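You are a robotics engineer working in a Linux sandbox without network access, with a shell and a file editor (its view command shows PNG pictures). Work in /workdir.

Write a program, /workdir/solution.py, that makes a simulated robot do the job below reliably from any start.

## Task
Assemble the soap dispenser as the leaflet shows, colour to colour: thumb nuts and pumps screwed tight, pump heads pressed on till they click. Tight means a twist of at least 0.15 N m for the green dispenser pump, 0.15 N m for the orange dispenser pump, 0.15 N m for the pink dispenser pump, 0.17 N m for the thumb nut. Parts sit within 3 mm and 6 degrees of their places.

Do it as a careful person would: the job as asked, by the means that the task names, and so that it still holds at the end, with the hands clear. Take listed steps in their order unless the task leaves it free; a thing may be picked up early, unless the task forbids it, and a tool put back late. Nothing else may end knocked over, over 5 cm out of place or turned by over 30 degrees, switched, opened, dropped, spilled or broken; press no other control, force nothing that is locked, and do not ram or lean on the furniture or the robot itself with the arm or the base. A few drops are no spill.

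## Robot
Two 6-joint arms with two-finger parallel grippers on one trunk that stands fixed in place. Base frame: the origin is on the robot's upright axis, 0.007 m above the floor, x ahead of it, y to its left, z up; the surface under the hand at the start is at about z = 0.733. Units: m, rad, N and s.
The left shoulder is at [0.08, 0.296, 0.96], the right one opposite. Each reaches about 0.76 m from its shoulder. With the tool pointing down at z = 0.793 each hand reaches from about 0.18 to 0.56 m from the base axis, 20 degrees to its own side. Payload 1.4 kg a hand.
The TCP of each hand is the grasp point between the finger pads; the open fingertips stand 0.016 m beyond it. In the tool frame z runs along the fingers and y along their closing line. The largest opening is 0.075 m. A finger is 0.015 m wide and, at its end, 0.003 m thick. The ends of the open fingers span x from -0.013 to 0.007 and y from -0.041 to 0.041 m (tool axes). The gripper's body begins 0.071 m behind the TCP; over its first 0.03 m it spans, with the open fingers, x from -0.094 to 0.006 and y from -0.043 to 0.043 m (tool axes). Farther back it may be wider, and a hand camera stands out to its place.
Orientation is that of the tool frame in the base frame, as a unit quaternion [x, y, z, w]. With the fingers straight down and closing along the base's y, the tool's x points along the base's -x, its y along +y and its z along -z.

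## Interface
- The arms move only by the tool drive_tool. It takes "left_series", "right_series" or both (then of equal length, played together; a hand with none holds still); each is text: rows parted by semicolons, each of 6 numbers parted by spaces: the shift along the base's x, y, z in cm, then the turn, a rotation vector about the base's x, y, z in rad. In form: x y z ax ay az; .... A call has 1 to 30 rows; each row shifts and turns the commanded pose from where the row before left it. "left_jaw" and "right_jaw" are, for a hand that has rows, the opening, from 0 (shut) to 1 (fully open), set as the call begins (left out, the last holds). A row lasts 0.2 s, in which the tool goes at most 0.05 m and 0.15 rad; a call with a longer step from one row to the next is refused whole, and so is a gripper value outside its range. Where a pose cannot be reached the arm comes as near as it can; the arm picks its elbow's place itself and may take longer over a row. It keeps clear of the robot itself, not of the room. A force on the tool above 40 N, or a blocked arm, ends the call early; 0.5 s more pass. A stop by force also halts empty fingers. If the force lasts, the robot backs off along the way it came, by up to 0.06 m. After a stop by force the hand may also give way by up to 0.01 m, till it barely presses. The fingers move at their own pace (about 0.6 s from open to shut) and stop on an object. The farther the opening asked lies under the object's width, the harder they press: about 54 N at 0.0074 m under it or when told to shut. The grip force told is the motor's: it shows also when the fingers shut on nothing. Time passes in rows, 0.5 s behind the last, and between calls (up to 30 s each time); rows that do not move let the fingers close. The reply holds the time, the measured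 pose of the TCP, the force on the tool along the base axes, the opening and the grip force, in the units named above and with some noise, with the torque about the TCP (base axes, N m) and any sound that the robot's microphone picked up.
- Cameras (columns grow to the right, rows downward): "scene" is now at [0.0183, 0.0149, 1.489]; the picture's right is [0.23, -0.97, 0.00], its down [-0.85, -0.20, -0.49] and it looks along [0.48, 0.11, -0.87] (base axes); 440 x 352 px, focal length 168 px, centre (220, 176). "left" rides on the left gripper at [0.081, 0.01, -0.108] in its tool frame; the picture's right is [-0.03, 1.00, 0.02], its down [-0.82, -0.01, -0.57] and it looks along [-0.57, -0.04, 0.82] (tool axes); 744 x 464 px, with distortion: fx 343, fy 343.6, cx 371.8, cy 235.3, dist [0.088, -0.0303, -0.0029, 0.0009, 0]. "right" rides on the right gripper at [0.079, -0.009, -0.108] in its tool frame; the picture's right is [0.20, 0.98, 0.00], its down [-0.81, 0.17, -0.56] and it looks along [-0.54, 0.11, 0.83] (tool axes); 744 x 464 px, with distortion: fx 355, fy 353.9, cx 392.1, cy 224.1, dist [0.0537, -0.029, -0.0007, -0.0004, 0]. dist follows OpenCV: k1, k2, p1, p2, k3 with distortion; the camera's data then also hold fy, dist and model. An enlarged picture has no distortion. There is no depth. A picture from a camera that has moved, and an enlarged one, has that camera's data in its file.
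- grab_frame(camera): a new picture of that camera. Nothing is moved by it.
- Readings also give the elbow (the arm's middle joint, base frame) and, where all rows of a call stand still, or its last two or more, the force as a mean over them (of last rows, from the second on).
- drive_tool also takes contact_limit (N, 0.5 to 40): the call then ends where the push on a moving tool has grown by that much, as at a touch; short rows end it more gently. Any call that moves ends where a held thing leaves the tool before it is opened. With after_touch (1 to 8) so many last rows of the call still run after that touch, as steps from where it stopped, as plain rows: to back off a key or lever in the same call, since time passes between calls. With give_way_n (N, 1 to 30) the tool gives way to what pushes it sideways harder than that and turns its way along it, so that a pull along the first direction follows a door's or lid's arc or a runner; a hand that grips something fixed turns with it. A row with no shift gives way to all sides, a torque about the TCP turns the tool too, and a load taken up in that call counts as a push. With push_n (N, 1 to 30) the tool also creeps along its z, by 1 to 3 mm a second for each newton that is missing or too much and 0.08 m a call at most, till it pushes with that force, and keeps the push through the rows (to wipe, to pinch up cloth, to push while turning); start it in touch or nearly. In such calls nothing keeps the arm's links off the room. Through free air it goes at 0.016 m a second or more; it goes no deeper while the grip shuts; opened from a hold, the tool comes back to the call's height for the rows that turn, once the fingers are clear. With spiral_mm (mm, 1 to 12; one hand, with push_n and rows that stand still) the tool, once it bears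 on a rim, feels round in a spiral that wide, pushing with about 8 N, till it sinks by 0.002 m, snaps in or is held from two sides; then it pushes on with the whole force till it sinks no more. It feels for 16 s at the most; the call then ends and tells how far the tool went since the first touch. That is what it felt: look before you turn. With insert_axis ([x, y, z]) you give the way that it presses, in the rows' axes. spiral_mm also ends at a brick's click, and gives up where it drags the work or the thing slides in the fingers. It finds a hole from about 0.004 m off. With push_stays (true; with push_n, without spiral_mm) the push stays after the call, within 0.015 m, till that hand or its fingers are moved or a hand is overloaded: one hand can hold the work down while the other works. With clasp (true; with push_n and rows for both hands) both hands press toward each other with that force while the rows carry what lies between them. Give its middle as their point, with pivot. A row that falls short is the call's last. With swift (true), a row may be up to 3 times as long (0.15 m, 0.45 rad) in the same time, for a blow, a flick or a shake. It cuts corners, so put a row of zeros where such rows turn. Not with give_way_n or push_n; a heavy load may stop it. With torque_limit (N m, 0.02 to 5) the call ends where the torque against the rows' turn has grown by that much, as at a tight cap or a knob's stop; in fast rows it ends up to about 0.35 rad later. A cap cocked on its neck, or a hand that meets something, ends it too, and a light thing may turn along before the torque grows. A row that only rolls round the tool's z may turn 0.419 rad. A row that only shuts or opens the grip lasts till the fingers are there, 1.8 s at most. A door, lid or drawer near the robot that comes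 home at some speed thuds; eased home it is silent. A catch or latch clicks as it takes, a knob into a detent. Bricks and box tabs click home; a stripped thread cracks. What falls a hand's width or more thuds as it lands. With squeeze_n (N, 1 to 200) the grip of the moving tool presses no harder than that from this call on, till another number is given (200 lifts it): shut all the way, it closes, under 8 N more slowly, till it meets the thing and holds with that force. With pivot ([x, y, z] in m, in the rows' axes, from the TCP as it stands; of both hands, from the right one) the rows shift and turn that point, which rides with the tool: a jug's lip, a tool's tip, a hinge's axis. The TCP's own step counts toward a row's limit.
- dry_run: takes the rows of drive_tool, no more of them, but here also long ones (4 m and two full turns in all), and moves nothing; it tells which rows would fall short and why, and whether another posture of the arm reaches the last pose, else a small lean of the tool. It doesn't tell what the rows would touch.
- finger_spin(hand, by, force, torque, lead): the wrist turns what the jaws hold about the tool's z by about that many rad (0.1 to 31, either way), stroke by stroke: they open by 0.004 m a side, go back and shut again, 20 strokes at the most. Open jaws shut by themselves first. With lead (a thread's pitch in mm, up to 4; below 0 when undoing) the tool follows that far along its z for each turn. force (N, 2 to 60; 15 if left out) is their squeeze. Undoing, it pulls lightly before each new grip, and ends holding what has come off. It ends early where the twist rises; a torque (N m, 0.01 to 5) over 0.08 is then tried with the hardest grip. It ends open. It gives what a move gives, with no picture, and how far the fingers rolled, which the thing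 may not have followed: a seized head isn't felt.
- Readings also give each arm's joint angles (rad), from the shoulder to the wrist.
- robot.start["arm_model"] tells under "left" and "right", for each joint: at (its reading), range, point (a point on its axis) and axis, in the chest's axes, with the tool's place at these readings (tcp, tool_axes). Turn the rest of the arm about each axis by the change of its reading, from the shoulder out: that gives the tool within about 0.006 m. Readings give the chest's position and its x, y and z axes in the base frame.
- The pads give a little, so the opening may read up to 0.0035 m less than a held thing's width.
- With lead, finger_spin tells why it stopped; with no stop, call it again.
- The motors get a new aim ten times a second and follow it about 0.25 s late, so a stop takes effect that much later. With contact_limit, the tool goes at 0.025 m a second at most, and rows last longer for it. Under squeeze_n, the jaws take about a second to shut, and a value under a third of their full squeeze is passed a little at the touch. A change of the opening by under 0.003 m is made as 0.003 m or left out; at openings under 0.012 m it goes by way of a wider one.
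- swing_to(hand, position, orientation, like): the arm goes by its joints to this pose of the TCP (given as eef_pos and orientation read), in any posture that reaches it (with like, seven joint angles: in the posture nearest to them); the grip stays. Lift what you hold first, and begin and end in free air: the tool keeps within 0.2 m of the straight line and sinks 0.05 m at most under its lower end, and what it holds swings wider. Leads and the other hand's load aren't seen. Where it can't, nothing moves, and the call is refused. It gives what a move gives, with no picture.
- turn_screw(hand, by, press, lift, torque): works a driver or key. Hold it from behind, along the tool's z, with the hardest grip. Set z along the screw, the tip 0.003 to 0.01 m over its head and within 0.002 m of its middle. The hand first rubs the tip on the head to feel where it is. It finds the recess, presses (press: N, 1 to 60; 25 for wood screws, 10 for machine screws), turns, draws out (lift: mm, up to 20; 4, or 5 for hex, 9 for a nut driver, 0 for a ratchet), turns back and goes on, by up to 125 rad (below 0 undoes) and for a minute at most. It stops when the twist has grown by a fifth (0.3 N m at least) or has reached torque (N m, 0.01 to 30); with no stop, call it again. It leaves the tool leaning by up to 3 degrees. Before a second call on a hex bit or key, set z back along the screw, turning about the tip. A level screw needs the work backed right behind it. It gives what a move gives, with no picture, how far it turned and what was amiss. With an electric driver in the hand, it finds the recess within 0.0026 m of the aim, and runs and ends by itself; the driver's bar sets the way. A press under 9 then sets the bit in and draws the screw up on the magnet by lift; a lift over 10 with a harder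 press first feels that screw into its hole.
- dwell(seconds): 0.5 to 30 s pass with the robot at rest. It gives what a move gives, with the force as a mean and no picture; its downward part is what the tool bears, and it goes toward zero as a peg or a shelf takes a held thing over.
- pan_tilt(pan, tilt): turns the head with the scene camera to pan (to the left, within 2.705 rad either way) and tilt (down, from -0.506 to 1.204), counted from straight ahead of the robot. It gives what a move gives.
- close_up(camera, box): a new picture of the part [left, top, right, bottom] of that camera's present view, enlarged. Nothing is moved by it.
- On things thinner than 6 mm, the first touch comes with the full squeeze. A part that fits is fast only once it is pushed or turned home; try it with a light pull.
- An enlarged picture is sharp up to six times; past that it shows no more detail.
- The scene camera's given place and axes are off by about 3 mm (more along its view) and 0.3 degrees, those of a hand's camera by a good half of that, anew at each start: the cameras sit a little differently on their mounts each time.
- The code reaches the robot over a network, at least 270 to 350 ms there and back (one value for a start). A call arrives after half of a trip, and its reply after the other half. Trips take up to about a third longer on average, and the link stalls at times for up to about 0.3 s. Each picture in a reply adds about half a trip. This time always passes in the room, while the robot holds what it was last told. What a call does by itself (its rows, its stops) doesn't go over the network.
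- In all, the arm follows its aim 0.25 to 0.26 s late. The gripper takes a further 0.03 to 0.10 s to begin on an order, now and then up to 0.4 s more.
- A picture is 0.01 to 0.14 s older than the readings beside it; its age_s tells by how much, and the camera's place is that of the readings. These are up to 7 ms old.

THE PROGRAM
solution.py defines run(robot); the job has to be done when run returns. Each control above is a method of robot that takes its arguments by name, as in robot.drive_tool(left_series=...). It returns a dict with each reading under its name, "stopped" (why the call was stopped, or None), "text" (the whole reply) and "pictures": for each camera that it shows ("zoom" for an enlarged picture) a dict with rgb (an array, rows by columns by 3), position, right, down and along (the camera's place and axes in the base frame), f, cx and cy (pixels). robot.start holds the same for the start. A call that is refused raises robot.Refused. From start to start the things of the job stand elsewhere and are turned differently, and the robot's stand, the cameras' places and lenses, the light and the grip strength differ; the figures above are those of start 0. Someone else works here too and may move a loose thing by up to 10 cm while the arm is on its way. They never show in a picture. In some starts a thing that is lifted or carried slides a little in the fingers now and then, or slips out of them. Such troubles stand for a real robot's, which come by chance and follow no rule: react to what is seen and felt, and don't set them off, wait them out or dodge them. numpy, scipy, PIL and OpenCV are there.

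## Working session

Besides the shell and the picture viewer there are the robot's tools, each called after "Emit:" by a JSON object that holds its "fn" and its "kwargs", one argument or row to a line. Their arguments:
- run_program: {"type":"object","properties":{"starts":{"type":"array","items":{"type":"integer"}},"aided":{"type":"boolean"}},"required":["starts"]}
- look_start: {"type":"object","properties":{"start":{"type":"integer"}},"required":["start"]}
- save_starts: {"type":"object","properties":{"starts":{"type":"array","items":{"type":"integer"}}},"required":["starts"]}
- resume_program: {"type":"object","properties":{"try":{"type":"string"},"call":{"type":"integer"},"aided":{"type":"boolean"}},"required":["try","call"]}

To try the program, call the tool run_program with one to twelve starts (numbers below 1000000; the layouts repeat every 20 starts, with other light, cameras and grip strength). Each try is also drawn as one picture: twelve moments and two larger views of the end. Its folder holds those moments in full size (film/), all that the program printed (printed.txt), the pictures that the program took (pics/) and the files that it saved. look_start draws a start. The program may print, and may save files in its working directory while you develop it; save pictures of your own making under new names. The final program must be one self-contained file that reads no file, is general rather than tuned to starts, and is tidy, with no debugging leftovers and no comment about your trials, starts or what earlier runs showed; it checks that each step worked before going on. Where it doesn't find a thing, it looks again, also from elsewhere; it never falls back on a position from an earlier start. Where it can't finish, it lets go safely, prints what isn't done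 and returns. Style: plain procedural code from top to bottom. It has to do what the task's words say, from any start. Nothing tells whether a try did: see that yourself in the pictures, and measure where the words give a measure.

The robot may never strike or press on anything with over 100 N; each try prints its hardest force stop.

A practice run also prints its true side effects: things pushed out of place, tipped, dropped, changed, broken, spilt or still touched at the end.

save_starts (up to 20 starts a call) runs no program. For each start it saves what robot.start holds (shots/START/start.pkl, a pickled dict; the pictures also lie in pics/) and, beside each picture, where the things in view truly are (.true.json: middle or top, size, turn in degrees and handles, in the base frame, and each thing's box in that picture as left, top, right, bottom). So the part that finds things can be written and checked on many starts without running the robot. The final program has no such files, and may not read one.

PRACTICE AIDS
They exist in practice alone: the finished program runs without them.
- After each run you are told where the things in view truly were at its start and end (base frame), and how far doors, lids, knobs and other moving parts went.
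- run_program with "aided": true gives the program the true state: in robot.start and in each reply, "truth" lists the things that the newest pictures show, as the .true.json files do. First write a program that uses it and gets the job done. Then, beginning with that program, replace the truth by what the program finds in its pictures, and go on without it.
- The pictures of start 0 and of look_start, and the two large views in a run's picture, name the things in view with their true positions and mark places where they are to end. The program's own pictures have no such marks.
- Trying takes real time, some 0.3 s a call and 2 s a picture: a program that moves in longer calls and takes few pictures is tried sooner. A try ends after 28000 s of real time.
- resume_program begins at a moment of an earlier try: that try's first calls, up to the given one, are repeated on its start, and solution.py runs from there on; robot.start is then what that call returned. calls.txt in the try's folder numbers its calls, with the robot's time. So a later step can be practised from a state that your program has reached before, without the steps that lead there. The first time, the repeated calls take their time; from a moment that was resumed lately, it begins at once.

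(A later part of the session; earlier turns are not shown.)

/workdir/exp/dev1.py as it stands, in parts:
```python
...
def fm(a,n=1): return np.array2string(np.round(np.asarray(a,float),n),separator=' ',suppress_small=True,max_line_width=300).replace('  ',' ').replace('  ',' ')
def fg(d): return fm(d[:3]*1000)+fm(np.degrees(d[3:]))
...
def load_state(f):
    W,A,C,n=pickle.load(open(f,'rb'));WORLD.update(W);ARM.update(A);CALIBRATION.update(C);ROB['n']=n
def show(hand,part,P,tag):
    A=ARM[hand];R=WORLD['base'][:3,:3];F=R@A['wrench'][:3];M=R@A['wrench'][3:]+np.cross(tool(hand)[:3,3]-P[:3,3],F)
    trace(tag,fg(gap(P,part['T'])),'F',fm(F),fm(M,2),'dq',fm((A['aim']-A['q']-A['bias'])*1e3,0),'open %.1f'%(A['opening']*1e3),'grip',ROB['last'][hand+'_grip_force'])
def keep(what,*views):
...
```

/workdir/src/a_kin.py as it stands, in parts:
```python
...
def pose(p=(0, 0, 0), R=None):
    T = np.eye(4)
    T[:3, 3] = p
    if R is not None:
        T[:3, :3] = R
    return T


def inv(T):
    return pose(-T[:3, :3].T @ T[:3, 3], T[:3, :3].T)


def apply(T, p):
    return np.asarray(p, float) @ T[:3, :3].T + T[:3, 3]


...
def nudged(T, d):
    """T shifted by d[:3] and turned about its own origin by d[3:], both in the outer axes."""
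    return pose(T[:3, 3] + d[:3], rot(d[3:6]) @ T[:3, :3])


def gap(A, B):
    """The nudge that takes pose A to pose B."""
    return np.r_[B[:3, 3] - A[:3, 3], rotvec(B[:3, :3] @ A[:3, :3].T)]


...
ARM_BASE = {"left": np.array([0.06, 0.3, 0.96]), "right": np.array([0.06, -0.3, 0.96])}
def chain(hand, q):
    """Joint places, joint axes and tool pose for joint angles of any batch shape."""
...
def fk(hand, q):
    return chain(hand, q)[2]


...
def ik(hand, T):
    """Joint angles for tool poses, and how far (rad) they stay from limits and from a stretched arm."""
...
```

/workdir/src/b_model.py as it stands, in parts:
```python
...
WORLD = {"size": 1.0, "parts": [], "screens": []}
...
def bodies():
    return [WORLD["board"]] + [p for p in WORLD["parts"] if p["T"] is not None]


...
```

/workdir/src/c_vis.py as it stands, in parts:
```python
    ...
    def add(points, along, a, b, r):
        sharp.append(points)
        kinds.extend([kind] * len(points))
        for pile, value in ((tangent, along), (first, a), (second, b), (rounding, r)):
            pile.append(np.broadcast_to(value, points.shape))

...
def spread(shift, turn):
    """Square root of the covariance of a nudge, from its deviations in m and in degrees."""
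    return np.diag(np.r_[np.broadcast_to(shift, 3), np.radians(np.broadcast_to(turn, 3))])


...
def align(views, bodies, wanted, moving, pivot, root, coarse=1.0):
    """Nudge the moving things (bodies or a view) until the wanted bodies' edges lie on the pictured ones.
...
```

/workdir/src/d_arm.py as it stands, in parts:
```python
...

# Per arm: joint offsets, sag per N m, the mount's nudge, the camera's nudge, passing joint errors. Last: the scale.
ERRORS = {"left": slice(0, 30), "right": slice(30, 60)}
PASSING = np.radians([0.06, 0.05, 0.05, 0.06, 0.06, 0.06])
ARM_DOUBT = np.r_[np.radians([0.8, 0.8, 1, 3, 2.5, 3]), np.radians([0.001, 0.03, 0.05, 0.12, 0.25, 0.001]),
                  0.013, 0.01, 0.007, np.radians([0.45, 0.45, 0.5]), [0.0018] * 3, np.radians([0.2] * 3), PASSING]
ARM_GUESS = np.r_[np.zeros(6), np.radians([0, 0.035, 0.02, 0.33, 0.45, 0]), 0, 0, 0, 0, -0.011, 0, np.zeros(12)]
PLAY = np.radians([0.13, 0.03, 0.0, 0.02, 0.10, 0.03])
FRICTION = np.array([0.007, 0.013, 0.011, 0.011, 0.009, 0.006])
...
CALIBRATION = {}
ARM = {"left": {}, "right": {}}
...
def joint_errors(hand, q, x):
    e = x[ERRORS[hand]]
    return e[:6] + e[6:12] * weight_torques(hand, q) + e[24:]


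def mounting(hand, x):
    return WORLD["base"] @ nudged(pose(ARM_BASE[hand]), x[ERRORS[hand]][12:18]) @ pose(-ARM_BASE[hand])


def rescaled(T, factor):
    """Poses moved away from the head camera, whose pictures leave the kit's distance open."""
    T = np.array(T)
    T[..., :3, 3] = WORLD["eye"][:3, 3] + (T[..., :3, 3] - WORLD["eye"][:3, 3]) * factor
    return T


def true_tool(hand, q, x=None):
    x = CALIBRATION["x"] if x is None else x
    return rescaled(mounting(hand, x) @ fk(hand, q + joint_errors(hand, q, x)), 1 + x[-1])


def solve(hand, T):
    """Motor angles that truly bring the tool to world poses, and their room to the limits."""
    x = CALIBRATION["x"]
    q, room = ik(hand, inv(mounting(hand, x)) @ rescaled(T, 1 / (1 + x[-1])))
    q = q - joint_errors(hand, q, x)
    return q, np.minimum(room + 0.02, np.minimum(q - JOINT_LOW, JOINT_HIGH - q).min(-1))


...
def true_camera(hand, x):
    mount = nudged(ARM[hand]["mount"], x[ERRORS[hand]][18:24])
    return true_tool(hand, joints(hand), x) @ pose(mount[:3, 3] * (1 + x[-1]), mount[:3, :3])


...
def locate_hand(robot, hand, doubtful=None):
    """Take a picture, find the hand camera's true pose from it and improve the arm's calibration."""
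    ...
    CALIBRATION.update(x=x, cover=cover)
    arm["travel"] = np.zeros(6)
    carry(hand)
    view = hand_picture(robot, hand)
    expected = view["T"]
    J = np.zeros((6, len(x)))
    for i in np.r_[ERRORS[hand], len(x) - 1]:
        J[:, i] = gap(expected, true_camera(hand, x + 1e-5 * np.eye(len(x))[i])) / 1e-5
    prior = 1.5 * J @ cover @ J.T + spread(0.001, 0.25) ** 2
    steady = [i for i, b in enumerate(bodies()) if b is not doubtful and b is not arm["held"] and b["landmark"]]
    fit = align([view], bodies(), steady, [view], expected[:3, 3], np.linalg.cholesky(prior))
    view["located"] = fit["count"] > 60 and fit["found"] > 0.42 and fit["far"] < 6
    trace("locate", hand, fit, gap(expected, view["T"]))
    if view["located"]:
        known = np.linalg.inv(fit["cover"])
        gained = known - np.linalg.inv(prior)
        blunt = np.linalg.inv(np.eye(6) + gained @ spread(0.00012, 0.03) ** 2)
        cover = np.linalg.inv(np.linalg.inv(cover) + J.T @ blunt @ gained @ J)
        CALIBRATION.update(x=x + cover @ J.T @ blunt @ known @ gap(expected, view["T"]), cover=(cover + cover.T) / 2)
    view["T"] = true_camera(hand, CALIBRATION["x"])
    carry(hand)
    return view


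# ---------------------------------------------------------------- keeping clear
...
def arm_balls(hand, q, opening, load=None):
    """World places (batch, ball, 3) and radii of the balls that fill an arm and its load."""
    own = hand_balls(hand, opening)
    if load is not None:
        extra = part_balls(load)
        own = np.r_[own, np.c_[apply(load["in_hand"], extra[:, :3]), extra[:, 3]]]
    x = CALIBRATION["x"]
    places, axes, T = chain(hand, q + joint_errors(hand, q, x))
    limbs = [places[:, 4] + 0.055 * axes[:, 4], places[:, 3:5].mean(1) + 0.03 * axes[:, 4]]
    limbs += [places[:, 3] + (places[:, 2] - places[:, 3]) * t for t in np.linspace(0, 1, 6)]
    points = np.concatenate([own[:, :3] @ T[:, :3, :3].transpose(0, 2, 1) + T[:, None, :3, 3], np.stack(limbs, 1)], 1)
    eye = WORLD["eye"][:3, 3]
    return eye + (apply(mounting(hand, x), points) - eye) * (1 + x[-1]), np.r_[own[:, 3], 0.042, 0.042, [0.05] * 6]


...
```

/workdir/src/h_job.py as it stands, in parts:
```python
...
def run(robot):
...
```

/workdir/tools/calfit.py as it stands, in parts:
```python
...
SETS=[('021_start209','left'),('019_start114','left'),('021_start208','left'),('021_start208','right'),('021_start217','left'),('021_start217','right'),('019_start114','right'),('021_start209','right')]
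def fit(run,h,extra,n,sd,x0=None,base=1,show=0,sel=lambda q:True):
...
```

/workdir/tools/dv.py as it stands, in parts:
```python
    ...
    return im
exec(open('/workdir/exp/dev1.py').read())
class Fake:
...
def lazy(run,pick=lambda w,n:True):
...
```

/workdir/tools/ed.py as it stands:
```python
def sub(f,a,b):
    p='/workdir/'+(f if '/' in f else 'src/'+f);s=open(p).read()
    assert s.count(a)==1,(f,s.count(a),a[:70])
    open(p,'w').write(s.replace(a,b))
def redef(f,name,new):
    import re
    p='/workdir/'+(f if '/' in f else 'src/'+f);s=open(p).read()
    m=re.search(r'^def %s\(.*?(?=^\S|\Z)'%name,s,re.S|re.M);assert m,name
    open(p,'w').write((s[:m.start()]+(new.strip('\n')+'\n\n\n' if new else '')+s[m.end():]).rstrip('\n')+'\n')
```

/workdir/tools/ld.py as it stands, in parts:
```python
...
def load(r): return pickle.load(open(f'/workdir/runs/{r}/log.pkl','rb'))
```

```bash
cd /workdir/tools; cat > q_.py <<'E'
from calfit import *
from multiprocessing import Pool
ARM_DOUBT[:3]=np.radians([3,1.5,1.5]);ARM_DOUBT[15:18]=np.radians([.3,.3,.3]);ARM_GUESS[16]=0
def cap(d,c,o): return d*np.minimum(1,abs(c)/(np.linalg.norm(d,ord=o,axis=1,keepdims=True)+1e-9))
def D(h,Q,J,e): return np.linalg.solve(J,np.c_[e[:3]+np.cross(e[3:6],fk(h,Q)[:,:3,3]-ARM_BASE[h]),np.tile(e[3:6],(len(Q),1))][...,None])[...,0]
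def A3(h,Q,J,e,p): return cap(D(h,Q,J,e),e[6],np.inf)
def one(m,run,h):
    s=fit(run,h,lambda *a:0,0,[],sel=lambda q:q[2]>-.65)[0][12:18];R=[]
    for c in (.1,.18):
        p,x,y,n=fit(run,h,globals()[m],7,[.02,.02,.02,.03,.03,.05,.05],[*s,c],.2);R.append((x+5*y,'%s %s %s n=%d %.2f mm %.2f deg'%(m,run,h,n,x,y),fm(np.degrees(p[:6])),fg(p[12:18]),fg(p[18:24]),'%.3f'%p[24],fg(p[25:31]),'%.3f'%p[31]))
    return min(R)[1:]
if __name__=='__main__':
    for r in Pool(2).starmap(one,[(m,*s) for s in SETS[:2]+SETS[6:8] for m in 'A3'.split()]):print(*r)
E
time python3 q_.py
```

```text
A3 021_start209 left n=43 0.98 mm 0.17 deg [-0.9 0.5 0.2 3.9 -2. -2.2] [ 2. 2.5 -3. ][ 0.1 0.1 -0. ] [-2.7 -0.7 1.3][0.1 0. 0. ] -0.021 [19.8 5.3 -6.2][-0.4 -1. 1.4] 0.157
A3 019_start114 left n=56 1.03 mm 0.21 deg [ 1.7 0.1 0.2 -3.9 1.2 0.1] [ 1. 3.8 -1.2][-0. 0.1 0. ] [-5.1 0.1 5.6][-0.1 0. -0. ] 0.005 [-12.9 -2.9 1.4][-0. -0.7 -2.1] 0.116
A3 019_start114 right n=34 1.33 mm 0.25 deg [ 0.2 -0.2 0.1 3.7 1.7 -4.4] [ 1.9 1.9 -0.1][-0.1 0.2 0. ] [-0.9 0.2 2.2][-0. 0. -0.] 0.006 [15.5 3.6 -4.2][-0.4 -0.7 -1. ] 0.136
A3 021_start209 right n=13 0.85 mm 0.13 deg [-1.2 0.8 0.7 1.9 -0.6 -1.7] [-0.3 1.3 -1. ][-0.2 0.3 -0. ] [-0.4 -1.9 2. ][-0.1 0.2 0. ] -0.024 [15.1 5.2 -5.8][ 0.4 -1.2 1. ] 0.207
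real	0m2.515s
user	0m4.009s
sys	0m0.114s
```

```bash
cd /workdir/tools; cat > q_.py <<'E'
from calfit import *
from multiprocessing import Pool
ARM_DOUBT[:3]=np.radians([3,1.5,1.5]);ARM_DOUBT[15:18]=np.radians([.3,.3,.3]);ARM_GUESS[16]=0;ARM_DOUBT[12:15]=.015;ARM_DOUBT[18:21]=.003
def cap(d,c,o): return d*np.minimum(1,abs(c)/(np.linalg.norm(d,ord=o,axis=1,keepdims=True)+1e-9))
def D(h,Q,e):
    P,A,T=chain(h,Q);J=np.concatenate([np.cross(A,ARM_BASE[h]-P),A],-1).swapaxes(-1,-2)
    return np.linalg.solve(J,np.broadcast_to(e[:6],Q.shape)[...,None])[...,0]
def one(t,o,run,h):
    def f(h,Q,J,e,p):
        if t=='exact': return cap(ik(h,nudged(pose(ARM_BASE[h]),e[:6])@pose(-ARM_BASE[h])@fk(h,Q))[0]-Q,e[6],o)
        d=cap(D(h,Q,e),e[6],o)
        for i in range(3*(t!=0)): d=cap(D(h,Q+t*d,e),e[6],o)
        return d
    s=fit(run,h,lambda *a:0,0,[],sel=lambda q:q[2]>-.65)[0][12:18];R=[]
    for c in (.1,.14):
        p,x,y,n=fit(run,h,f,7,[.02,.02,.02,.03,.03,.05,.05],[*s,c],.2);R.append((x+5*y,'%s %s %s %s %.2f mm %.3f deg'%(t,o,run[-3:],h,x,y),fm(np.degrees(p[:6])),fg(p[12:18]),'%.3f'%p[24],fg(p[25:31]),'%.3f'%p[31],fm(np.degrees(p[7:11]),2)))
    return min(R)[1:]
if __name__=='__main__':
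    for r in Pool(2).starmap(one,[(*m,*s) for s in SETS[:2]+SETS[6:8] for m in [(0,np.inf),('exact',np.inf),(1,np.inf),('exact',2)]]):print(*r)
E
time python3 q_.py
```

```text
0 inf 209 left 0.97 mm 0.169 deg [-0.9 0.3 0.1 4.1 -1.9 -2.2] [ 2.6 2.6 -4.9][ 0. 0.1 -0. ] -0.021 [19.3 5.2 -5.5][-0.4 -1. 1.4] 0.155 [0.03 0.05 0.38 0.82]
exact inf 209 left 1.06 mm 0.178 deg [-0.5 0.6 -0.4 4.5 -1.9 -2.1] [ 7.2 3.8 -7.6][-0.1 0.1 -0. ] -0.025 [14.5 5. -6.4][-0.3 -1.1 1.1] 0.116 [0.02 0.05 0.38 0.83]
1 inf 209 left 1.10 mm 0.176 deg [-0.6 0.7 -0.4 4.5 -1.9 -2.1] [ 7.1 3.6 -7.5][-0.2 0.1 -0. ] -0.026 [14.9 5.9 -7.3][-0.2 -1.2 1.2] 0.126 [0.02 0.05 0.38 0.89]
exact 2 209 left 1.06 mm 0.178 deg [-0.5 0.6 -0.4 4.5 -1.9 -2.1] [ 7.2 3.8 -7.6][-0.2 0.1 -0. ] -0.025 [14.5 5. -6.4][-0.2 -1.1 1.1] 0.140 [0.02 0.05 0.38 0.84]
0 inf 114 left 1.03 mm 0.212 deg [ 1.7 0.1 0.1 -3.8 1.2 0. ] [ 1.2 3.9 -1.8][-0.1 0.1 0. ] 0.004 [-13.1 -3. 2. ][ 0. -0.6 -2.1] 0.117 [0.04 0.02 0.36 0.72]
exact inf 114 left 1.05 mm 0.211 deg [ 2.2 0.1 0.1 -3.8 1.2 0.1] [ 1.1 3.7 -2.4][0. 0.2 0. ] 0.003 [-12.9 -1.6 1.5][-0.1 -0.8 -2.7] 0.108 [0.04 0.02 0.37 0.7 ]
1 inf 114 left 1.08 mm 0.212 deg [ 1.9 0. 0.1 -3.8 1.2 0. ] [-0.4 3.5 -2.9][0. 0.1 0. ] 0.003 [-11.2 -1.3 1.6][-0.2 -0.6 -2.4] 0.089 [0.05 0.02 0.36 0.69]
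exact 2 114 left 1.05 mm 0.212 deg [ 2.4 0.1 0.1 -3.8 1.2 0. ] [ 1.8 4.3 -2.8][-0. 0.2 0. ] 0.003 [-13.7 -2.1 2.1][-0.1 -0.8 -2.9] 0.154 [0.04 0.02 0.37 0.7 ]
0 inf 114 right 1.33 mm 0.248 deg [ 0.2 -0.2 0.1 3.8 1.7 -4.4] [ 1.9 2. -0.2][-0.1 0.2 0. ] 0.006 [15.4 3.6 -4.1][-0.4 -0.7 -1. ] 0.135 [0.04 0.05 0.34 0.6 ]
exact inf 114 right 1.33 mm 0.245 deg [-0.1 -0. -0.1 3.8 1.7 -4.5] [ 4.5 1.9 -1.7][-0.3 0.1 -0. ] 0.003 [13.1 2.6 -3.9][-0.2 -0.7 -0.7] 0.119 [0.03 0.05 0.36 0.6 ]
1 inf 114 right 1.33 mm 0.242 deg [-0. 0.1 -0.2 3.8 1.6 -4.5] [ 4.8 1.7 -1.7][-0.2 0.2 -0. ] 0.001 [13. 2.3 -5.1][-0.2 -0.7 -0.8] 0.124 [0.03 0.05 0.36 0.59]
exact 2 114 right 1.31 mm 0.244 deg [-0.1 -0. -0.1 3.8 1.7 -4.5] [ 4.5 2.2 -1.8][-0.3 0.1 -0. ] 0.003 [13.2 2.4 -4. ][-0.2 -0.7 -0.7] 0.145 [0.03 0.05 0.36 0.62]
0 inf 209 right 0.87 mm 0.139 deg [-0.7 0.6 0.8 2. -0.6 -1.6] [ 2.4 2.2 -3.2][-0. 0.1 -0. ] -0.024 [11.8 4.5 -3.4][ 0.2 -0.9 0.5] 0.139 [0.02 0.01 0.31 0.47]
exact inf 209 right 0.95 mm 0.143 deg [-0.5 0.8 0.6 1.9 -0.6 -1.6] [ 5.1 1.9 -3.2][-0. -0. -0.] -0.026 [ 9.1 4.4 -3.4][ 0.2 -0.8 0.2] 0.110 [0.02 0.01 0.31 0.45]
1 inf 209 right 0.96 mm 0.143 deg [-0.6 1.1 0.3 2.1 -0.6 -1.6] [ 5.3 1.2 -3. ][-0. 0. -0.] -0.028 [ 8.6 4.7 -4.6][ 0.2 -0.9 0.3] 0.113 [0.02 0.01 0.3 0.45]
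exact 2 209 right 0.95 mm 0.141 deg [-0.5 0.9 0.6 1.9 -0.6 -1.6] [ 5.2 1.9 -3.2][-0. -0. -0.] -0.026 [ 9.1 4.3 -3.3][ 0.1 -0.8 0.2] 0.129 [0.02 0.01 0.31 0.45]
real	0m9.817s
user	0m17.132s
sys	0m0.249s
```

```bash
cd /workdir
grep -n "mounting(\|ERRORS\|ARM_DOUBT\|ARM_GUESS\|\"located\"" src/*.py | cut -c1-170; cat tools/ed.py; sed -n '/^def align/,$p' src/c_vis.py
```

```text
src/d_arm.py:6:ERRORS = {"left": slice(0, 30), "right": slice(30, 60)}
src/d_arm.py:8:ARM_DOUBT = np.r_[np.radians([0.8, 0.8, 1, 3, 2.5, 3]), np.radians([0.001, 0.03, 0.05, 0.12, 0.25, 0.001]),
src/d_arm.py:10:ARM_GUESS = np.r_[np.zeros(6), np.radians([0, 0.035, 0.02, 0.33, 0.45, 0]), 0, 0, 0, 0, -0.011, 0, np.zeros(12)]
src/d_arm.py:31:    e = x[ERRORS[hand]]
src/d_arm.py:35:def mounting(hand, x):
src/d_arm.py:36:    return WORLD["base"] @ nudged(pose(ARM_BASE[hand]), x[ERRORS[hand]][12:18]) @ pose(-ARM_BASE[hand])
src/d_arm.py:48:    return rescaled(mounting(hand, x) @ fk(hand, q + joint_errors(hand, q, x)), 1 + x[-1])
src/d_arm.py:54:    q, room = ik(hand, inv(mounting(hand, x)) @ rescaled(T, 1 / (1 + x[-1])))
src/d_arm.py:63:    return arm["q"] + arm["play"] - ARM_GUESS[6:12] * STIFFNESS * (ahead - np.clip(ahead, -1.5 * FRICTION, 1.5 * FRICTION))
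src/d_arm.py:71:    mount = nudged(ARM[hand]["mount"], x[ERRORS[hand]][18:24])
src/d_arm.py:95:    CALIBRATION.update(x=np.r_[ARM_GUESS, ARM_GUESS, 0.0], cover=np.diag(np.r_[ARM_DOUBT, ARM_DOUBT, 0.015] ** 2))
src/d_arm.py:151:    passing = np.arange(len(x))[ERRORS[hand]][24:]
src/d_arm.py:162:    for i in np.r_[ERRORS[hand], len(x) - 1]:
src/d_arm.py:167:    view["located"] = fit["count"] > 60 and fit["found"] > 0.42 and fit["far"] < 6
src/d_arm.py:169:    if view["located"]:
src/d_arm.py:233:    return eye + (apply(mounting(hand, x), points) - eye) * (1 + x[-1]), np.r_[own[:, 3], 0.042, 0.042, [0.05] * 6]
src/d_arm.py:523:            located += locate_hand(robot, hand)["located"]
src/f_find.py:383:        if clear[i] >= 0.018 and travel(robot, helper, q[i]) and locate_hand(robot, helper, part)["located"]:
def sub(f,a,b):
    p='/workdir/'+(f if '/' in f else 'src/'+f);s=open(p).read()
    assert s.count(a)==1,(f,s.count(a),a[:70])
    open(p,'w').write(s.replace(a,b))
def redef(f,name,new):
    import re
    p='/workdir/'+(f if '/' in f else 'src/'+f);s=open(p).read()
    m=re.search(r'^def %s\(.*?(?=^\S|\Z)'%name,s,re.S|re.M);assert m,name
    open(p,'w').write((s[:m.start()]+(new.strip('\n')+'\n\n\n' if new else '')+s[m.end():]).rstrip('\n')+'\n')
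def align(views, bodies, wanted, moving, pivot, root, coarse=1.0):
    """Nudge the moving things (bodies or a view) until the wanted bodies' edges lie on the pictured ones.

    Returns the mean edge score, the share of edges found and the remaining covariance of the nudge."""
    begun = [m["T"] for m in moving]
    sign = -1 if "rgb" in moving[0] else 1
    state = np.zeros(root.shape[1])
    result = {"score": 0.0, "found": 0.0, "count": 0, "cover": root @ root.T, "far": 0.0}
    for width in [w * coarse for w in (1.3, 0.4) if coarse] + [0, 0]:
        sets = []
        for view in views:
            edges = expected_edges(view, bodies, wanted, 9 if width and len(wanted) > 1 else 4)
            if len(edges["owner"]) >= 6:
                X = placed(edges, bodies)
                sets.append((view, edges, project(view, X)[0], sign * edge_rates(view, edges, X, pivot) @ root))
        if not sets:
            return result
        rates = np.concatenate([s[3] for s in sets])
        reach = int(np.clip(2.5 * width * np.median(np.linalg.norm(rates, axis=1)), 6, 70))
        score, slope = (np.concatenate(p) for p in zip(*(profiles(*s[:3], reach) for s in sets)))
        if width:
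            step = search(score, rates, state, width)
        else:
            offsets, worth = candidates(score, slope)
            step, rows = np.zeros(len(state)), np.arange(len(score))
            for scale in (3, 2.2, 1.6, 1.2, 1, 1):
                likely = worth / (1 + ((offsets - (rates @ step)[:, None]) / scale) ** 2) ** 2
                best = likely.argmax(1)
                weight = likely[rows, best] / (0.5 + len(rows) / 150)
                H = rates.T @ (rates * weight[:, None]) + np.eye(len(state))
                step = np.linalg.solve(H, rates.T @ (weight * offsets[rows, best]) - state)
            result = {"score": likely.max(1).mean(), "found": (likely.max(1) > 0.08).mean(), "count": len(rows),
                      "cover": root @ np.linalg.inv(H) @ root.T, "far": np.linalg.norm(state + step)}
        state = state + step
        move = nudged(pose(pivot), root @ state) @ pose(-pivot)
        for m, T in zip(moving, begun):
            m["T"] = move @ T
    return result


def softened(rgb):
    return cv2.GaussianBlur(rgb.astype(np.float32), (0, 0), 0.8)


def view_of(picture):
    axes = np.stack([picture["right"], picture["down"], picture["along"]], 1)
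    rgb = np.asarray(picture["rgb"])
    return {"rgb": rgb, "soft": softened(rgb), "f": picture["f"], "fingers": [],
            "c": np.array([picture["cx"], picture["cy"]]) - 0.5, "hidden": np.zeros(rgb.shape[:2], np.uint8),
            "T": pose(picture["position"], Rotation.from_matrix(axes).as_matrix())}
```

```bash
cd /workdir; sed -n '/^def tops_under/,$p' src/f_find.py
```

```text
def tops_under(part, view, uv):
    """The heights of the level tops on which a part may lie that is seen at this pixel."""
    tops = [(DESK_Z, -900, 900, -900, 900), (0, -289, 289, -204, 94), (FLOOR_Z, -147, 147, -40, 40), (RACK_Z, 200, 240, -170, 60)]
    tops += [(11.7, -35, 35, -117, -73)] * (part["kind"] == "bar")
    tops += [(BAR_TOP, -135, 135, -17, 17)] * any(p["kind"] == "bar" and p["fitted"] for p in WORLD["parts"])
    heights = []
    for height, left, right, front, back in kit(tops):
        x, y, _ = on_level(view, uv, height + 0.7 * part["middle"][2])
        inside = min(x - left, right - x, y - front, back - y)
        heights += [height] * int(inside > -0.004 - 0.5 * part["middle"][2])
        if height == 0 and inside > 0.012 + part["middle"][2]:
            del heights[0]
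    return heights


def ways_to_lie(part, view, uv):
    """Poses over the origin in which a part seen at this pixel may lie: on a top, or leaning on the board's rim."""
    poses = []
    for P in resting_poses(part):
        standing = abs(P[2, 2]) > 0.99
        turns = {"nut": [0], "bottle": HEADINGS[:12], "bar": HEADINGS / 2}.get(part["kind"] * int(standing), HEADINGS)
        poses += [spin(a) @ P for a in turns]
    ways = [shifted(P, height * UP) for height in tops_under(part, view, uv) for P in poses]
    if part["kind"] == "pump" and abs(on_level(view, uv, kit(RACK_Z + 8))[0] - kit(RACK_X)) < 0.042:
        ways.append(pose(kit([0, 0, RACK_Z])))
    x, y, _ = on_level(view, uv, 0.005)
    rims = np.array([x, y, -x, -y]) - kit([289, 94, 289, 204])
    if -0.008 < rims.max() < part["radius"] + 0.015:
        steep = min(np.arcsin(kit(-DESK_Z) / part["radius"] / 1.4), 0.65)
        for P in poses if part["kind"] != "nut" else poses[:1] + poses[1:-1:3] + poses[-1:]:
            R = rot(rot(UP * rims.argmax() * np.pi / 2)[:, 1] * steep) @ P[:3, :3]
            ways.append(pose(-np.r_[(R @ part["middle"])[:2], (part["outline"] @ R[2]).min() - kit(DESK_Z)], R))
    return ways


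def likely_poses(view, part, middle):
    """The poses whose outlines best cover the part's colour round a pixel."""
    found = []
    for P in ways_to_lie(part, view, middle):
        height = apply(P, part["middle"])[2]
        place = on_level(view, middle, height)
        depth = project(view, place)[1]
        if 0.05 < depth < 1.5:
            cell = part["radius"] * view["f"] / depth / 16
            outline = sketch(view, part, shifted(P, place * [1, 1, 0]), lattice(middle, cell, 18))
            scores = cv2.matchTemplate(votes(view, lattice(middle, cell, 32), depth - 0.015), outline, cv2.TM_CCORR)
            _, score, _, shift = cv2.minMaxLoc(scores)
            found.append((score * cell ** 2, shifted(P, on_level(view, middle + cell * (np.array(shift) - 14), height) * [1, 1, 0])))
    found.sort(key=lambda f: -f[0])
    kept = []
    for score, T in found:
        alike = [K for K in kept if np.abs(K[2] - T[2]).max() < 0.002]
        if score > 0.7 * found[0][0] and len(alike) < 3 and all(np.abs(K - T).max() > 0.3 for K in alike):
            kept.append(T)
    return kept[:10]


def lies_level(part, T):
    return T[2, 2] > 0.999 or min(np.abs(P[2, :3] - T[2, :3]).max() for P in resting_poses(part)) < 0.03


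def resting_doubt(part, shift, turn):
    """How a part that lies still may be off from where it is thought to be."""
    if lies_level(part, part["T"]):
        return without_spin(part, spread([shift, shift, 0.0003], [0.1, 0.1, turn]))
    return without_spin(part, spread([shift, shift, 0.0012], turn))


def without_spin(part, root):
    """A doubt less the turn of a round part about its own axis."""
    axis = part["T"][:3, 2] * (part["kind"] in ("nut", "pump"))
    return np.r_[root[:3], root[3:] - np.outer(axis, axis @ root[3:])]


def judge(views, part, T, root=None):
    """Fit the part to the views, beginning at pose T: its merit, the share of edges found and the fitted pose."""
    part["T"] = T
    root = resting_doubt(part, 0.0012 + part["radius"] / 40, 6) if root is None else root
    fit = align(views, bodies(), [index_of(part)], [part], middle_of(part), root)
    merit = np.mean([coverage(view, part) for view in views]) * min(1, fit["found"] / 0.35) ** 2
    merit += 2 * fit["score"] * min(1, fit["count"] / 25)
    outline = apply(part["T"], part["outline"][None, ::5])
    outline = outline[:, (part["outline"][::5, 2] > -0.001)]
    for things, most in ((furniture()[:1], 0.3), ([p for p in bodies()[1:] if p is not part], 0.15)):
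        merit -= np.clip(-30 * (distances(things, outline, 0.0, 0.001)[0] + 0.003), 0, most)
    merit -= 0.06 * (not lies_level(part, T)) + 0.25 * (part["kind"] in ("pump", "bar") and T[2, 2] < 0.9)
    outside = np.maximum(WORK_AREA[0] - middle_of(part)[:2], middle_of(part)[:2] - WORK_AREA[1]).max()
    return merit - 20 * max(outside + 0.01, 0), fit["found"], part["T"]


def recognise(views, part, least=0.4):
    """Find a part in the views and note its pose. False if it isn't there."""
    for view in views:
        weigh_pixels(view, part)
    known = [T for T in [part["last"]] + rack_seats() * (part["kind"] == "pump") if T is not None]
    known += [shifted(seat, height * UP) for seat in seats_of(part) for height in {0, float(kit(DROPS[part["kind"]][1]))}]
    if part["kind"] == "nut" and parts_of("bar")[0]["fitted"]:
        known += [seat @ spin(a) @ pose(kit([10, 0, 6]), rot([0, 0.52, 0])) for seat in seats_of(part) for a in HEADINGS[::4]]
    poses = [T for T in known if max(coverage(view, dict(part, T=T)) for view in views) > 0.1 - 0.3 * (part["paint"] == CHROME)]
    poses += [T for view in views for middle in sightings(view, part) for T in likely_poses(view, part, middle)]
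    poses = [T for T in poses if all(np.linalg.norm(apply(T, part["middle"]) - p) > 0.02 for p in part["ruled_out"])]
    fits = sorted((judge(views, part, T) for T in poses), key=lambda fit: -fit[0])
    trace("recognised", part, fits)
    part.update(T=None, sure=False)
    if fits and fits[0][0] > least:
        merit, found, T = fits[0]
        rival = max([m for m, _, R in fits if np.abs((R - T)[:3, 2:] / [0.2, 0.004]).max() > 1], default=0)
        part.update(T=T, sure=merit > max(1.2, rival + 0.2) and found > 0.55 and T[2, 2] > 0.999)
        if part["sure"] or part["last"] is None:
            part["last"] = T
    return part["T"] is not None


def survey(robot, view=None):
    """Find all loose parts with the head camera; one whose place it can't see is taken to be still there."""
    view = view or overview(robot)
    keep("survey", view)
    for part in WORLD["parts"]:
        before = part["T"]
        if not part["fitted"]:
            recognise([view], part)
            if before is not None and not part["sure"] and coverage(view, dict(part, T=before)) > -0.3:
                part["T"] = before


def read_pockets(view):
    """The pockets' colours from the left."""
    depth = cast(bodies()[1:], view, view["pixels"])[0]
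    looks = [view["looks"][(view["paint"] == paint) & (view["depth"] < depth)] for paint in WORLD["order"]]
    return max(itertools.permutations(COLOURS), key=lambda order: sum((l == p).sum() for l, p in zip(looks, order)))


def get_bearings(robot):
    """Find the board, the leaflet and the parts, turning the head if the board isn't in sight."""
    WORLD.update(parts=[], screens=[], lens=view_of(robot.start["pictures"]["scene"]))
    for pan in (0.0, 0.6, -0.6, None):
        if fit_board(WORLD["lens"]) > 0.5:
            break
        require(pan is not None, "the board isn't to be seen")
        robot.pan_tilt(pan=pan, tilt=1.0)
        WORLD["lens"] = view_of(robot.grab_frame(camera="scene")["pictures"]["scene"])
    fit_leaflet(dict(WORLD["lens"], T=WORLD["eye"]))
    for hand in HANDS:
        ARM[hand]["rest"] = rest_posture(hand)
        park(robot, hand)
    closer = head_picture(robot, project(dict(WORLD["lens"], T=WORLD["eye"]), np.zeros(3))[0], 380 / WORLD["lens"]["f"])
    require(fit_board(closer) > 0.45, "the board isn't to be made out")
    fit_leaflet(dict(closer, T=WORLD["eye"]))
    set_size(WORLD["size"])
    view = overview(robot)
    align([view], bodies(), [0], [view], np.zeros(3), spread([0.002, 0.002, 0.003], 0.2))
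    WORLD["eye"] = view["T"]
    WORLD["parts"] = [new_part(kind, paint) for kind, paints in CONTENTS.items() for paint in paints]
    for part in parts_of("bottle"):
        recognise([view], part)
    set_size(WORLD["size"], read_pockets(view))
    sort_pixels(view)
    survey(robot, view)


def viewing_poses(place, reaches):
    """Tool poses from which a hand camera sees a place just beyond its fingertips, and how far off each is."""
    attitudes = [pose(place, tool_axes(heading, lean)) for heading in HEADINGS for lean in np.arange(-0.9, 1.0, 0.15)]
    return (np.array([A @ pose([0.34 * r - 0.08, 0, 0.108 - 0.94 * r]) for r in reaches for A in attitudes]),
            np.repeat(reaches, len(attitudes)))


def watch(robot, hand):
    """Bring the free hand's camera round to see a held part from the side, for one camera tells its distance poorly."""
    part, helper = ARM[hand]["held"], other_hand(hand)
    place = middle_of(part) - 0.012 * UP
    T, reaches = viewing_poses(place, [0.24, 0.3, 0.37, 0.45])
    q, room = solve(helper, T)
    q, reaches, eyes = q[room > 0.08], reaches[room > 0.08], (T[room > 0.08] @ ARM[helper]["mount"])[:, :3, 3]
    clear = clearance(helper, q, obstacles())
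    sight, own = unit(eyes - place), unit(true_camera(hand, CALIBRATION["x"])[:3, 3] - middle_of(part))
    balls, radii = arm_balls(hand, joints(hand)[None], ARM[hand]["opening"])
    offsets = balls - apply(part["T"], part["outline"][::len(part["outline"]) // 24])[:, None]
    along = np.maximum(offsets @ sight.T, 0)
    shaded = ((offsets ** 2).sum(2)[..., None] - along ** 2 < radii[:, None] ** 2).any(1).mean(0)
    cost = 5 * shaded + 3 * view_blocked(eyes, place, part) + 4 * (sight @ own) ** 2 + 3 * np.maximum(0.3 - sight[:, 2], 0)
    cost += 4 * reaches + 0.6 * np.linalg.norm((q - joints(helper)) * LEVERS, axis=1) + 40 * (0.03 - clear)
    for i in np.argsort(cost + 99 * (clear < 0.018))[:9:3]:
        if clear[i] >= 0.018 and travel(robot, helper, q[i]) and locate_hand(robot, helper, part)["located"]:
            trace("watch", helper, cost[i], shaded[i], sight[i] @ own, sight[i, 2], reaches[i], clear[i])
            ARM[helper]["watched"] = part
            return


def look_at(robot, place, earlier, part):
    """A hand camera's view of a place from close by and from another side than the earlier views, or None."""
    T, reaches = viewing_poses(place, np.array([0.175, 0.215, 0.275, 0.345]) + min(part["radius"], 0.06))
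    options = []
    for hand in HANDS:
        q, room = solve(hand, T)
        at = np.flatnonzero(room > 0.08)
        if len(at):
            camera = T[at] @ ARM[hand]["mount"]
            sight = unit(camera[:, :3, 3] - place)
            points, radii = arm_balls(hand, q[at], FULL_OPENING)
            clear = distances(obstacles(), points, radii)
            if any(bottle["T"] is None for bottle in parts_of("bottle")):
                clear = np.minimum(clear, (points[..., 2] - radii).min(1) - 0.1)
            cost = 8 * reaches[at] + 3 * view_blocked(camera[:, :3, 3], place, part) + 5 * np.maximum(0.65 - sight[:, 2], 0)
            cost += 1.2 * np.linalg.norm((q[at] - joints(hand)) * LEVERS, axis=1) + 40 * (0.03 - clear)
            cost += (camera[:, :3, 2] * unit(camera[:, :3, 3])).sum(1)
            for view in earlier:
                cost += 12 * np.maximum(sight @ unit(view["T"][:3, 3] - place) - 0.75, 0)
            able = (clear > 0.015) & (trunk_room(hand, q[at]) > 0.01)
            options += [(c, hand, angles) for c, angles in zip(cost[able], q[at][able])]
    for _, hand, q in sorted(options, key=lambda option: option[0])[:12:4]:
        if park(robot, other_hand(hand)) and travel(robot, hand, q):
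            return locate_hand(robot, hand, part)
    return None


def inspect(robot, part):
    """Make sure of a part's pose with two views from close by, and follow it up if it shows elsewhere."""
    for _ in range(3):
        place, views = middle_of(part), []
        for _ in range(2):
            views += filter(None, [look_at(robot, place, views, part)])
        keep(part["name"], *views)
        if not views:
            return
        if not recognise(views, part, 0.5):
            part["ruled_out"].append(place)
            if not recognise(views[-1:], part):
                return
        elif np.linalg.norm(middle_of(part) - place) < 0.025:
            resting = judge(views, part, part["T"])
            free = judge(views, part, part["T"], without_spin(part, spread(0.002, 8)))
            trace("recognised", part, [free])
            T = (free if free[0] > resting[0] + 0.15 else resting)[2]
            part.update(T=T, last=T, sure=True)
            return


def hunt(robot, part):
    """Search the work area with the hand cameras, first where the head camera can't see."""
    spots = np.stack(np.meshgrid(*np.linspace(*WORK_AREA, 30).T, 0.004), -1).reshape(-1, 3)

    def shown(view, reach):
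        uv, depth = project(view, spots)
        return in_sight(view, uv) & (depth > 0.05) & (depth < np.minimum(reach, cast(bodies(), view, uv)[0]))

    head = dict(WORLD["lens"], T=WORLD["eye"], hidden=np.zeros_like(WORLD["lens"]["hidden"]))
    hide_arms(head, HANDS)
    chance = np.where(shown(head, 9), 0.1, 1) * (distances(obstacles(), spots[:, None], 0.0) > 0.002)
    if part["last"] is not None:
        chance /= 0.1 + np.linalg.norm((spots - part["last"][:3, 3])[:, :2], axis=1)
    near = np.linalg.norm(spots[:, None] - spots, axis=2) < 0.06
    for _ in range(14):
        best = np.argmax(near @ chance * (chance > 0))
        view = look_at(robot, spots[best], [], part)
        chance[near[best]] *= 0.3
        if view is not None:
            chance[shown(view, 0.4)] *= 0.05
            keep("hunt " + part["name"], view)
            if recognise([view], part):
                inspect(robot, part)
        if part["T"] is not None:
            return


def locate(robot, part):
    """Make sure of where a part lies: by a close look, else with the head camera, else by a search."""
    if part["T"] is not None and not part["sure"]:
        inspect(robot, part)
    if part["T"] is None:
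        for hand in HANDS:
            park(robot, hand)
        survey(robot)
        if part["T"] is not None and not part["sure"]:
            inspect(robot, part)
    if part["T"] is None:
        hunt(robot, part)
    part["ruled_out"] = []
    return part["T"] is not None
```

```bash
cd /workdir/tools; cp -r ../src ../src_021b; (time python3 dry.py 9) 2>&1 | tail -5 | cut -c1-200; python3 - <<'E'
from ed import *
sub('d_arm.py','''# Per arm: joint offsets, sag per N m, the mount's nudge, the camera's nudge, passing joint errors. Last: the scale.
ERRORS = {"left": slice(0, 30), "right": slice(30, 60)}''','''# Per arm, six each: joint offsets, sag per N m, the foot's nudge, the camera's nudge, passing joint errors and
# the foot's nudge at full stretch. Last: the scale.
ERRORS = {"left": slice(0, 36), "right": slice(36, 72)}''')
sub('d_arm.py','''0.013, 0.01, 0.007, np.radians([0.45, 0.45, 0.5]), [0.0018] * 3, np.radians([0.2] * 3), PASSING]''','''0.013, 0.01, 0.007, np.radians([0.45, 0.45, 0.5]), 0.0025, 0.0018, 0.003, np.radians([0.2] * 3),
                  PASSING, 0.005, 0.004, 0.005, np.radians([0.4, 0.7, 1.4])]''')
sub('d_arm.py','0.33, 0.45, 0]), 0, 0, 0, 0, -0.011, 0, np.zeros(12)]','0.33, 0.5, 0]), 0, 0, 0, 0, -0.011, 0, np.zeros(18)]')
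sub('d_arm.py','+ e[24:]','+ e[24:30]')
redef('d_arm.py','mounting','''
def mounting(hand, q, x):
    """The base frame as an arm has it. The robot's own correction of it fades as the arm stretches."""
    e, foot = x[ERRORS[hand]], pose(ARM_BASE[hand])
    corrected, plain = (WORLD["base"] @ nudged(foot, d) @ inv(foot) for d in (e[12:18], e[30:]))
    shift, half_bend = e[12:15] - e[30:33], np.maximum(q[..., 2] + 1.33, 0.2) / 2
    lean = q[..., 1] + half_bend
    outward = (shift[0] * np.cos(q[..., 0]) + shift[1] * np.sin(q[..., 0])) * np.sin(lean) + shift[2] * np.cos(lean)
    share = np.minimum(0.035 * np.sin(half_bend) / (np.abs(outward) + 1e-9), 1)
    return plain + share[..., None, None] * (corrected - plain)
''')
sub('d_arm.py','''    return rescaled(mounting(hand, x) @ fk(hand, q + joint_errors(hand, q, x)), 1 + x[-1])''','''    q = q + joint_errors(hand, q, x)
    return rescaled(mounting(hand, q, x) @ fk(hand, q), 1 + x[-1])''')
sub('d_arm.py','''    x = CALIBRATION["x"]
    q, room = ik(hand, inv(mounting(hand, x)) @ rescaled(T, 1 / (1 + x[-1])))
''','''    x = CALIBRATION["x"]
    q, T = np.zeros(6), rescaled(T, 1 / (1 + x[-1]))
    for _ in range(5):
        q, room = ik(hand, np.linalg.solve(mounting(hand, q, x), T))
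''')
sub('d_arm.py','''    places, axes, T = chain(hand, q + joint_errors(hand, q, x))
''','''    q = q + joint_errors(hand, q, x)
    (places, axes, T), foot = chain(hand, q), mounting(hand, q, x)
''')
sub('d_arm.py','''    return eye + (apply(mounting(hand, x), points) - eye) * (1 + x[-1]), np.r_''','''    points = points @ foot[:, :3, :3].transpose(0, 2, 1) + foot[:, None, :3, 3]
    return eye + (points - eye) * (1 + x[-1]), np.r_''')
sub('d_arm.py','[ERRORS[hand]][24:]\n','[ERRORS[hand]][24:30]\n')
sub('d_arm.py','''    prior = 1.5 * J @ cover @ J.T + spread(0.001, 0.25) ** 2
    steady = [i for i, b in enumerate(bodies()) if b is not doubtful and b is not arm["held"] and b["landmark"]]
    fit = align([view], bodies(), steady, [view], expected[:3, 3], np.linalg.cholesky(prior))
    view["located"] = fit["count"] > 60 and fit["found"] > 0.42 and fit["far"] < 6
    trace("locate", hand, fit, gap(expected, view["T"]))
    if view["located"]:
        known = np.linalg.inv(fit["cover"])
        gained = known - np.linalg.inv(prior)
        blunt = np.linalg.inv(np.eye(6) + gained @ spread(0.00012, 0.03) ** 2)
        cover = np.linalg.inv(np.linalg.inv(cover) + J.T @ blunt @ gained @ J)
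        CALIBRATION.update(x=x + cover @ J.T @ blunt @ known @ gap(expected, view["T"]), cover=(cover + cover.T) / 2)
''','''    steady = [i for i, b in enumerate(bodies()) if b is not doubtful and b is not arm["held"] and b["landmark"]]
    for least, share in ((60, 0.42), (200, 0.55)):
        view["T"], prior = expected, 1.5 * J @ cover @ J.T + spread(0.001, 0.25) ** 2
        fit = align([view], bodies(), steady, [view], expected[:3, 3], np.linalg.cholesky(prior))
        view["located"] = fit["count"] > least and fit["found"] > share and fit["far"] < 6
        trace("locate", hand, fit, gap(expected, view["T"]))
        if view["located"]:
            known = np.linalg.inv(fit["cover"])
            gained = known - np.linalg.inv(prior)
            blunt = np.linalg.inv(np.eye(6) + gained @ spread(0.00012, 0.03) ** 2)
            cover = np.linalg.inv(np.linalg.inv(cover) + J.T @ blunt @ gained @ J)
            CALIBRATION.update(x=x + cover @ J.T @ blunt @ known @ gap(expected, view["T"]), cover=(cover + cover.T) / 2)
            break
        cover = cover + np.diag(np.bincount(passing, (10 * PASSING) ** 2, len(x)))
''')
sub('exp/dev1.py','''W,A,C,n=pickle.load(open(f,'rb'));''','''W,A,C,n=pickle.load(open(f,'rb'))
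    if len(C['x'])==61:
        i=np.r_[0:30,36:66,72];x=np.zeros(73);x[i]=C['x'];c=np.diag(np.r_[ARM_DOUBT,ARM_DOUBT,0]**2);c[np.ix_(i,i)]=C['cover'];C=dict(x=x,cover=c)
    ''')
E
cat > replay.py <<'E'
# replays locate_hand on the kept whole views of a run
from dv import *
import re,sys
from multiprocessing import Pool
def one(run):
    global hand_picture,trace
    d='/workdir/runs/'+run;L=pickle.load(open(d+'/log.pkl','rb'));load_state(d+'/state_cal.pkl');out=[];x0=CALIBRATION['x'];done=set()
    C={int(l.split()[0]):float(l.split()[1]) for l in open(d+'/calls.txt') if l[0].isdigit()}
    info={int(m[1]):([l for l in L if l[0]==m[2] and l[4]<C[int(m[1])]][-1],float(m[3])) for m in (re.match(r'(\d+) \S+ locate (\w+) n=\d+ found=(\S+)',l) for l in open(d+'/trace.txt')) if m}
    for w,V,W in lazy(run,lambda w,n:w!='survey'):
        WORLD.update(W)
        for v in V:
            if v['f']>400: continue
            c=[(np.linalg.norm((true_tool(i[0][0],i[0][2],x0)@ARM[i[0][0]]['mount'])[:3,3]-v['T'][:3,3]),m) for m,i in info.items() if 0<=W['n']-m<5]
            if not c or min(c)[0]>.025 or min(c)[1] in done: continue
            m=min(c)[1];(h,a,q,wr,_),f0=info[m];done.add(m)
            ARM[h].update(travel=np.abs(ARM[h]['q']-q),q=q,aim=q+ARM[h]['bias'],play=-PLAY*np.clip((a-q)/FRICTION*2,-1,1));got=[]
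            hand_picture=lambda r,h:dict(v,T=true_camera(h,CALIBRATION['x']))
            trace=lambda w,h,f,g:got.append((f,g))
            ok=locate_hand(None,h)['located'];f,g=got[-1]
            out.append((np.linalg.norm(g[:3])*1e3,ok,len(got),'%d %s %s f0=%.2f f=%.2f n=%d far=%.1f %s'%(m,h,fm(q,2),f0,f['found'],f['count'],f['far'],fg(g))))
    e=np.array([o[0] for o in out])
    return '\n'.join(['%s %d views, median %.1f rms %.1f'%(run,len(e),np.median(e),np.sqrt((e**2).mean()))]+['  %s %d %s'%o[1:] for o in out if o[0]>3.5 or o[2]>1])
if __name__=='__main__': print('\n'.join(Pool(2).map(one,sys.argv[1:],1)))
E
(time python3 dry.py 9) 2>&1 | tail -5 | cut -c1-200; time python3 replay.py 021_start209 019_start114
```

```text
  watch b3.2 b2.0 b2.6 b1.8 n4.2 n3.4 p2.1 p3.6 p3.5 h5.1 h4.2 h4.2 calls 628 32s

real	0m33.112s
user	0m49.522s
sys	0m0.521s
  watch b3.2 b2.0 b2.6 b1.8 n4.2 n3.4 p2.1 p3.6 p3.5 h5.1 h4.2 h4.2 calls 628 38s

real	0m39.262s
user	0m57.310s
sys	0m0.667smultiprocessing.pool.RemoteTraceback: 
"""
Traceback (most recent call last):
  File "/workdir/tools/replay.py", line 20, in one
    ok=locate_hand(None,h)['located'];f,g=got[-1]
       ~~~~~~~~~~~^^^^^^^^
  File "<string>", line 707, in locate_hand
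  File "<string>", line 687, in hand_picture
AttributeError: 'NoneType' object has no attribute 'close_up'
"""

The above exception was the direct cause of the following exception:

Traceback (most recent call last):
  File "/workdir/tools/replay.py", line 24, in <module>
    if __name__=='__main__': print('\n'.join(Pool(2).map(one,sys.argv[1:],1)))
                                             ~~~~~~~~~~~^^^^^^^^^^^^^^^^^^^^
AttributeError: 'NoneType' object has no attribute 'close_up'

real	0m0.541s
user	0m0.642s
sys	0m0.120s
```

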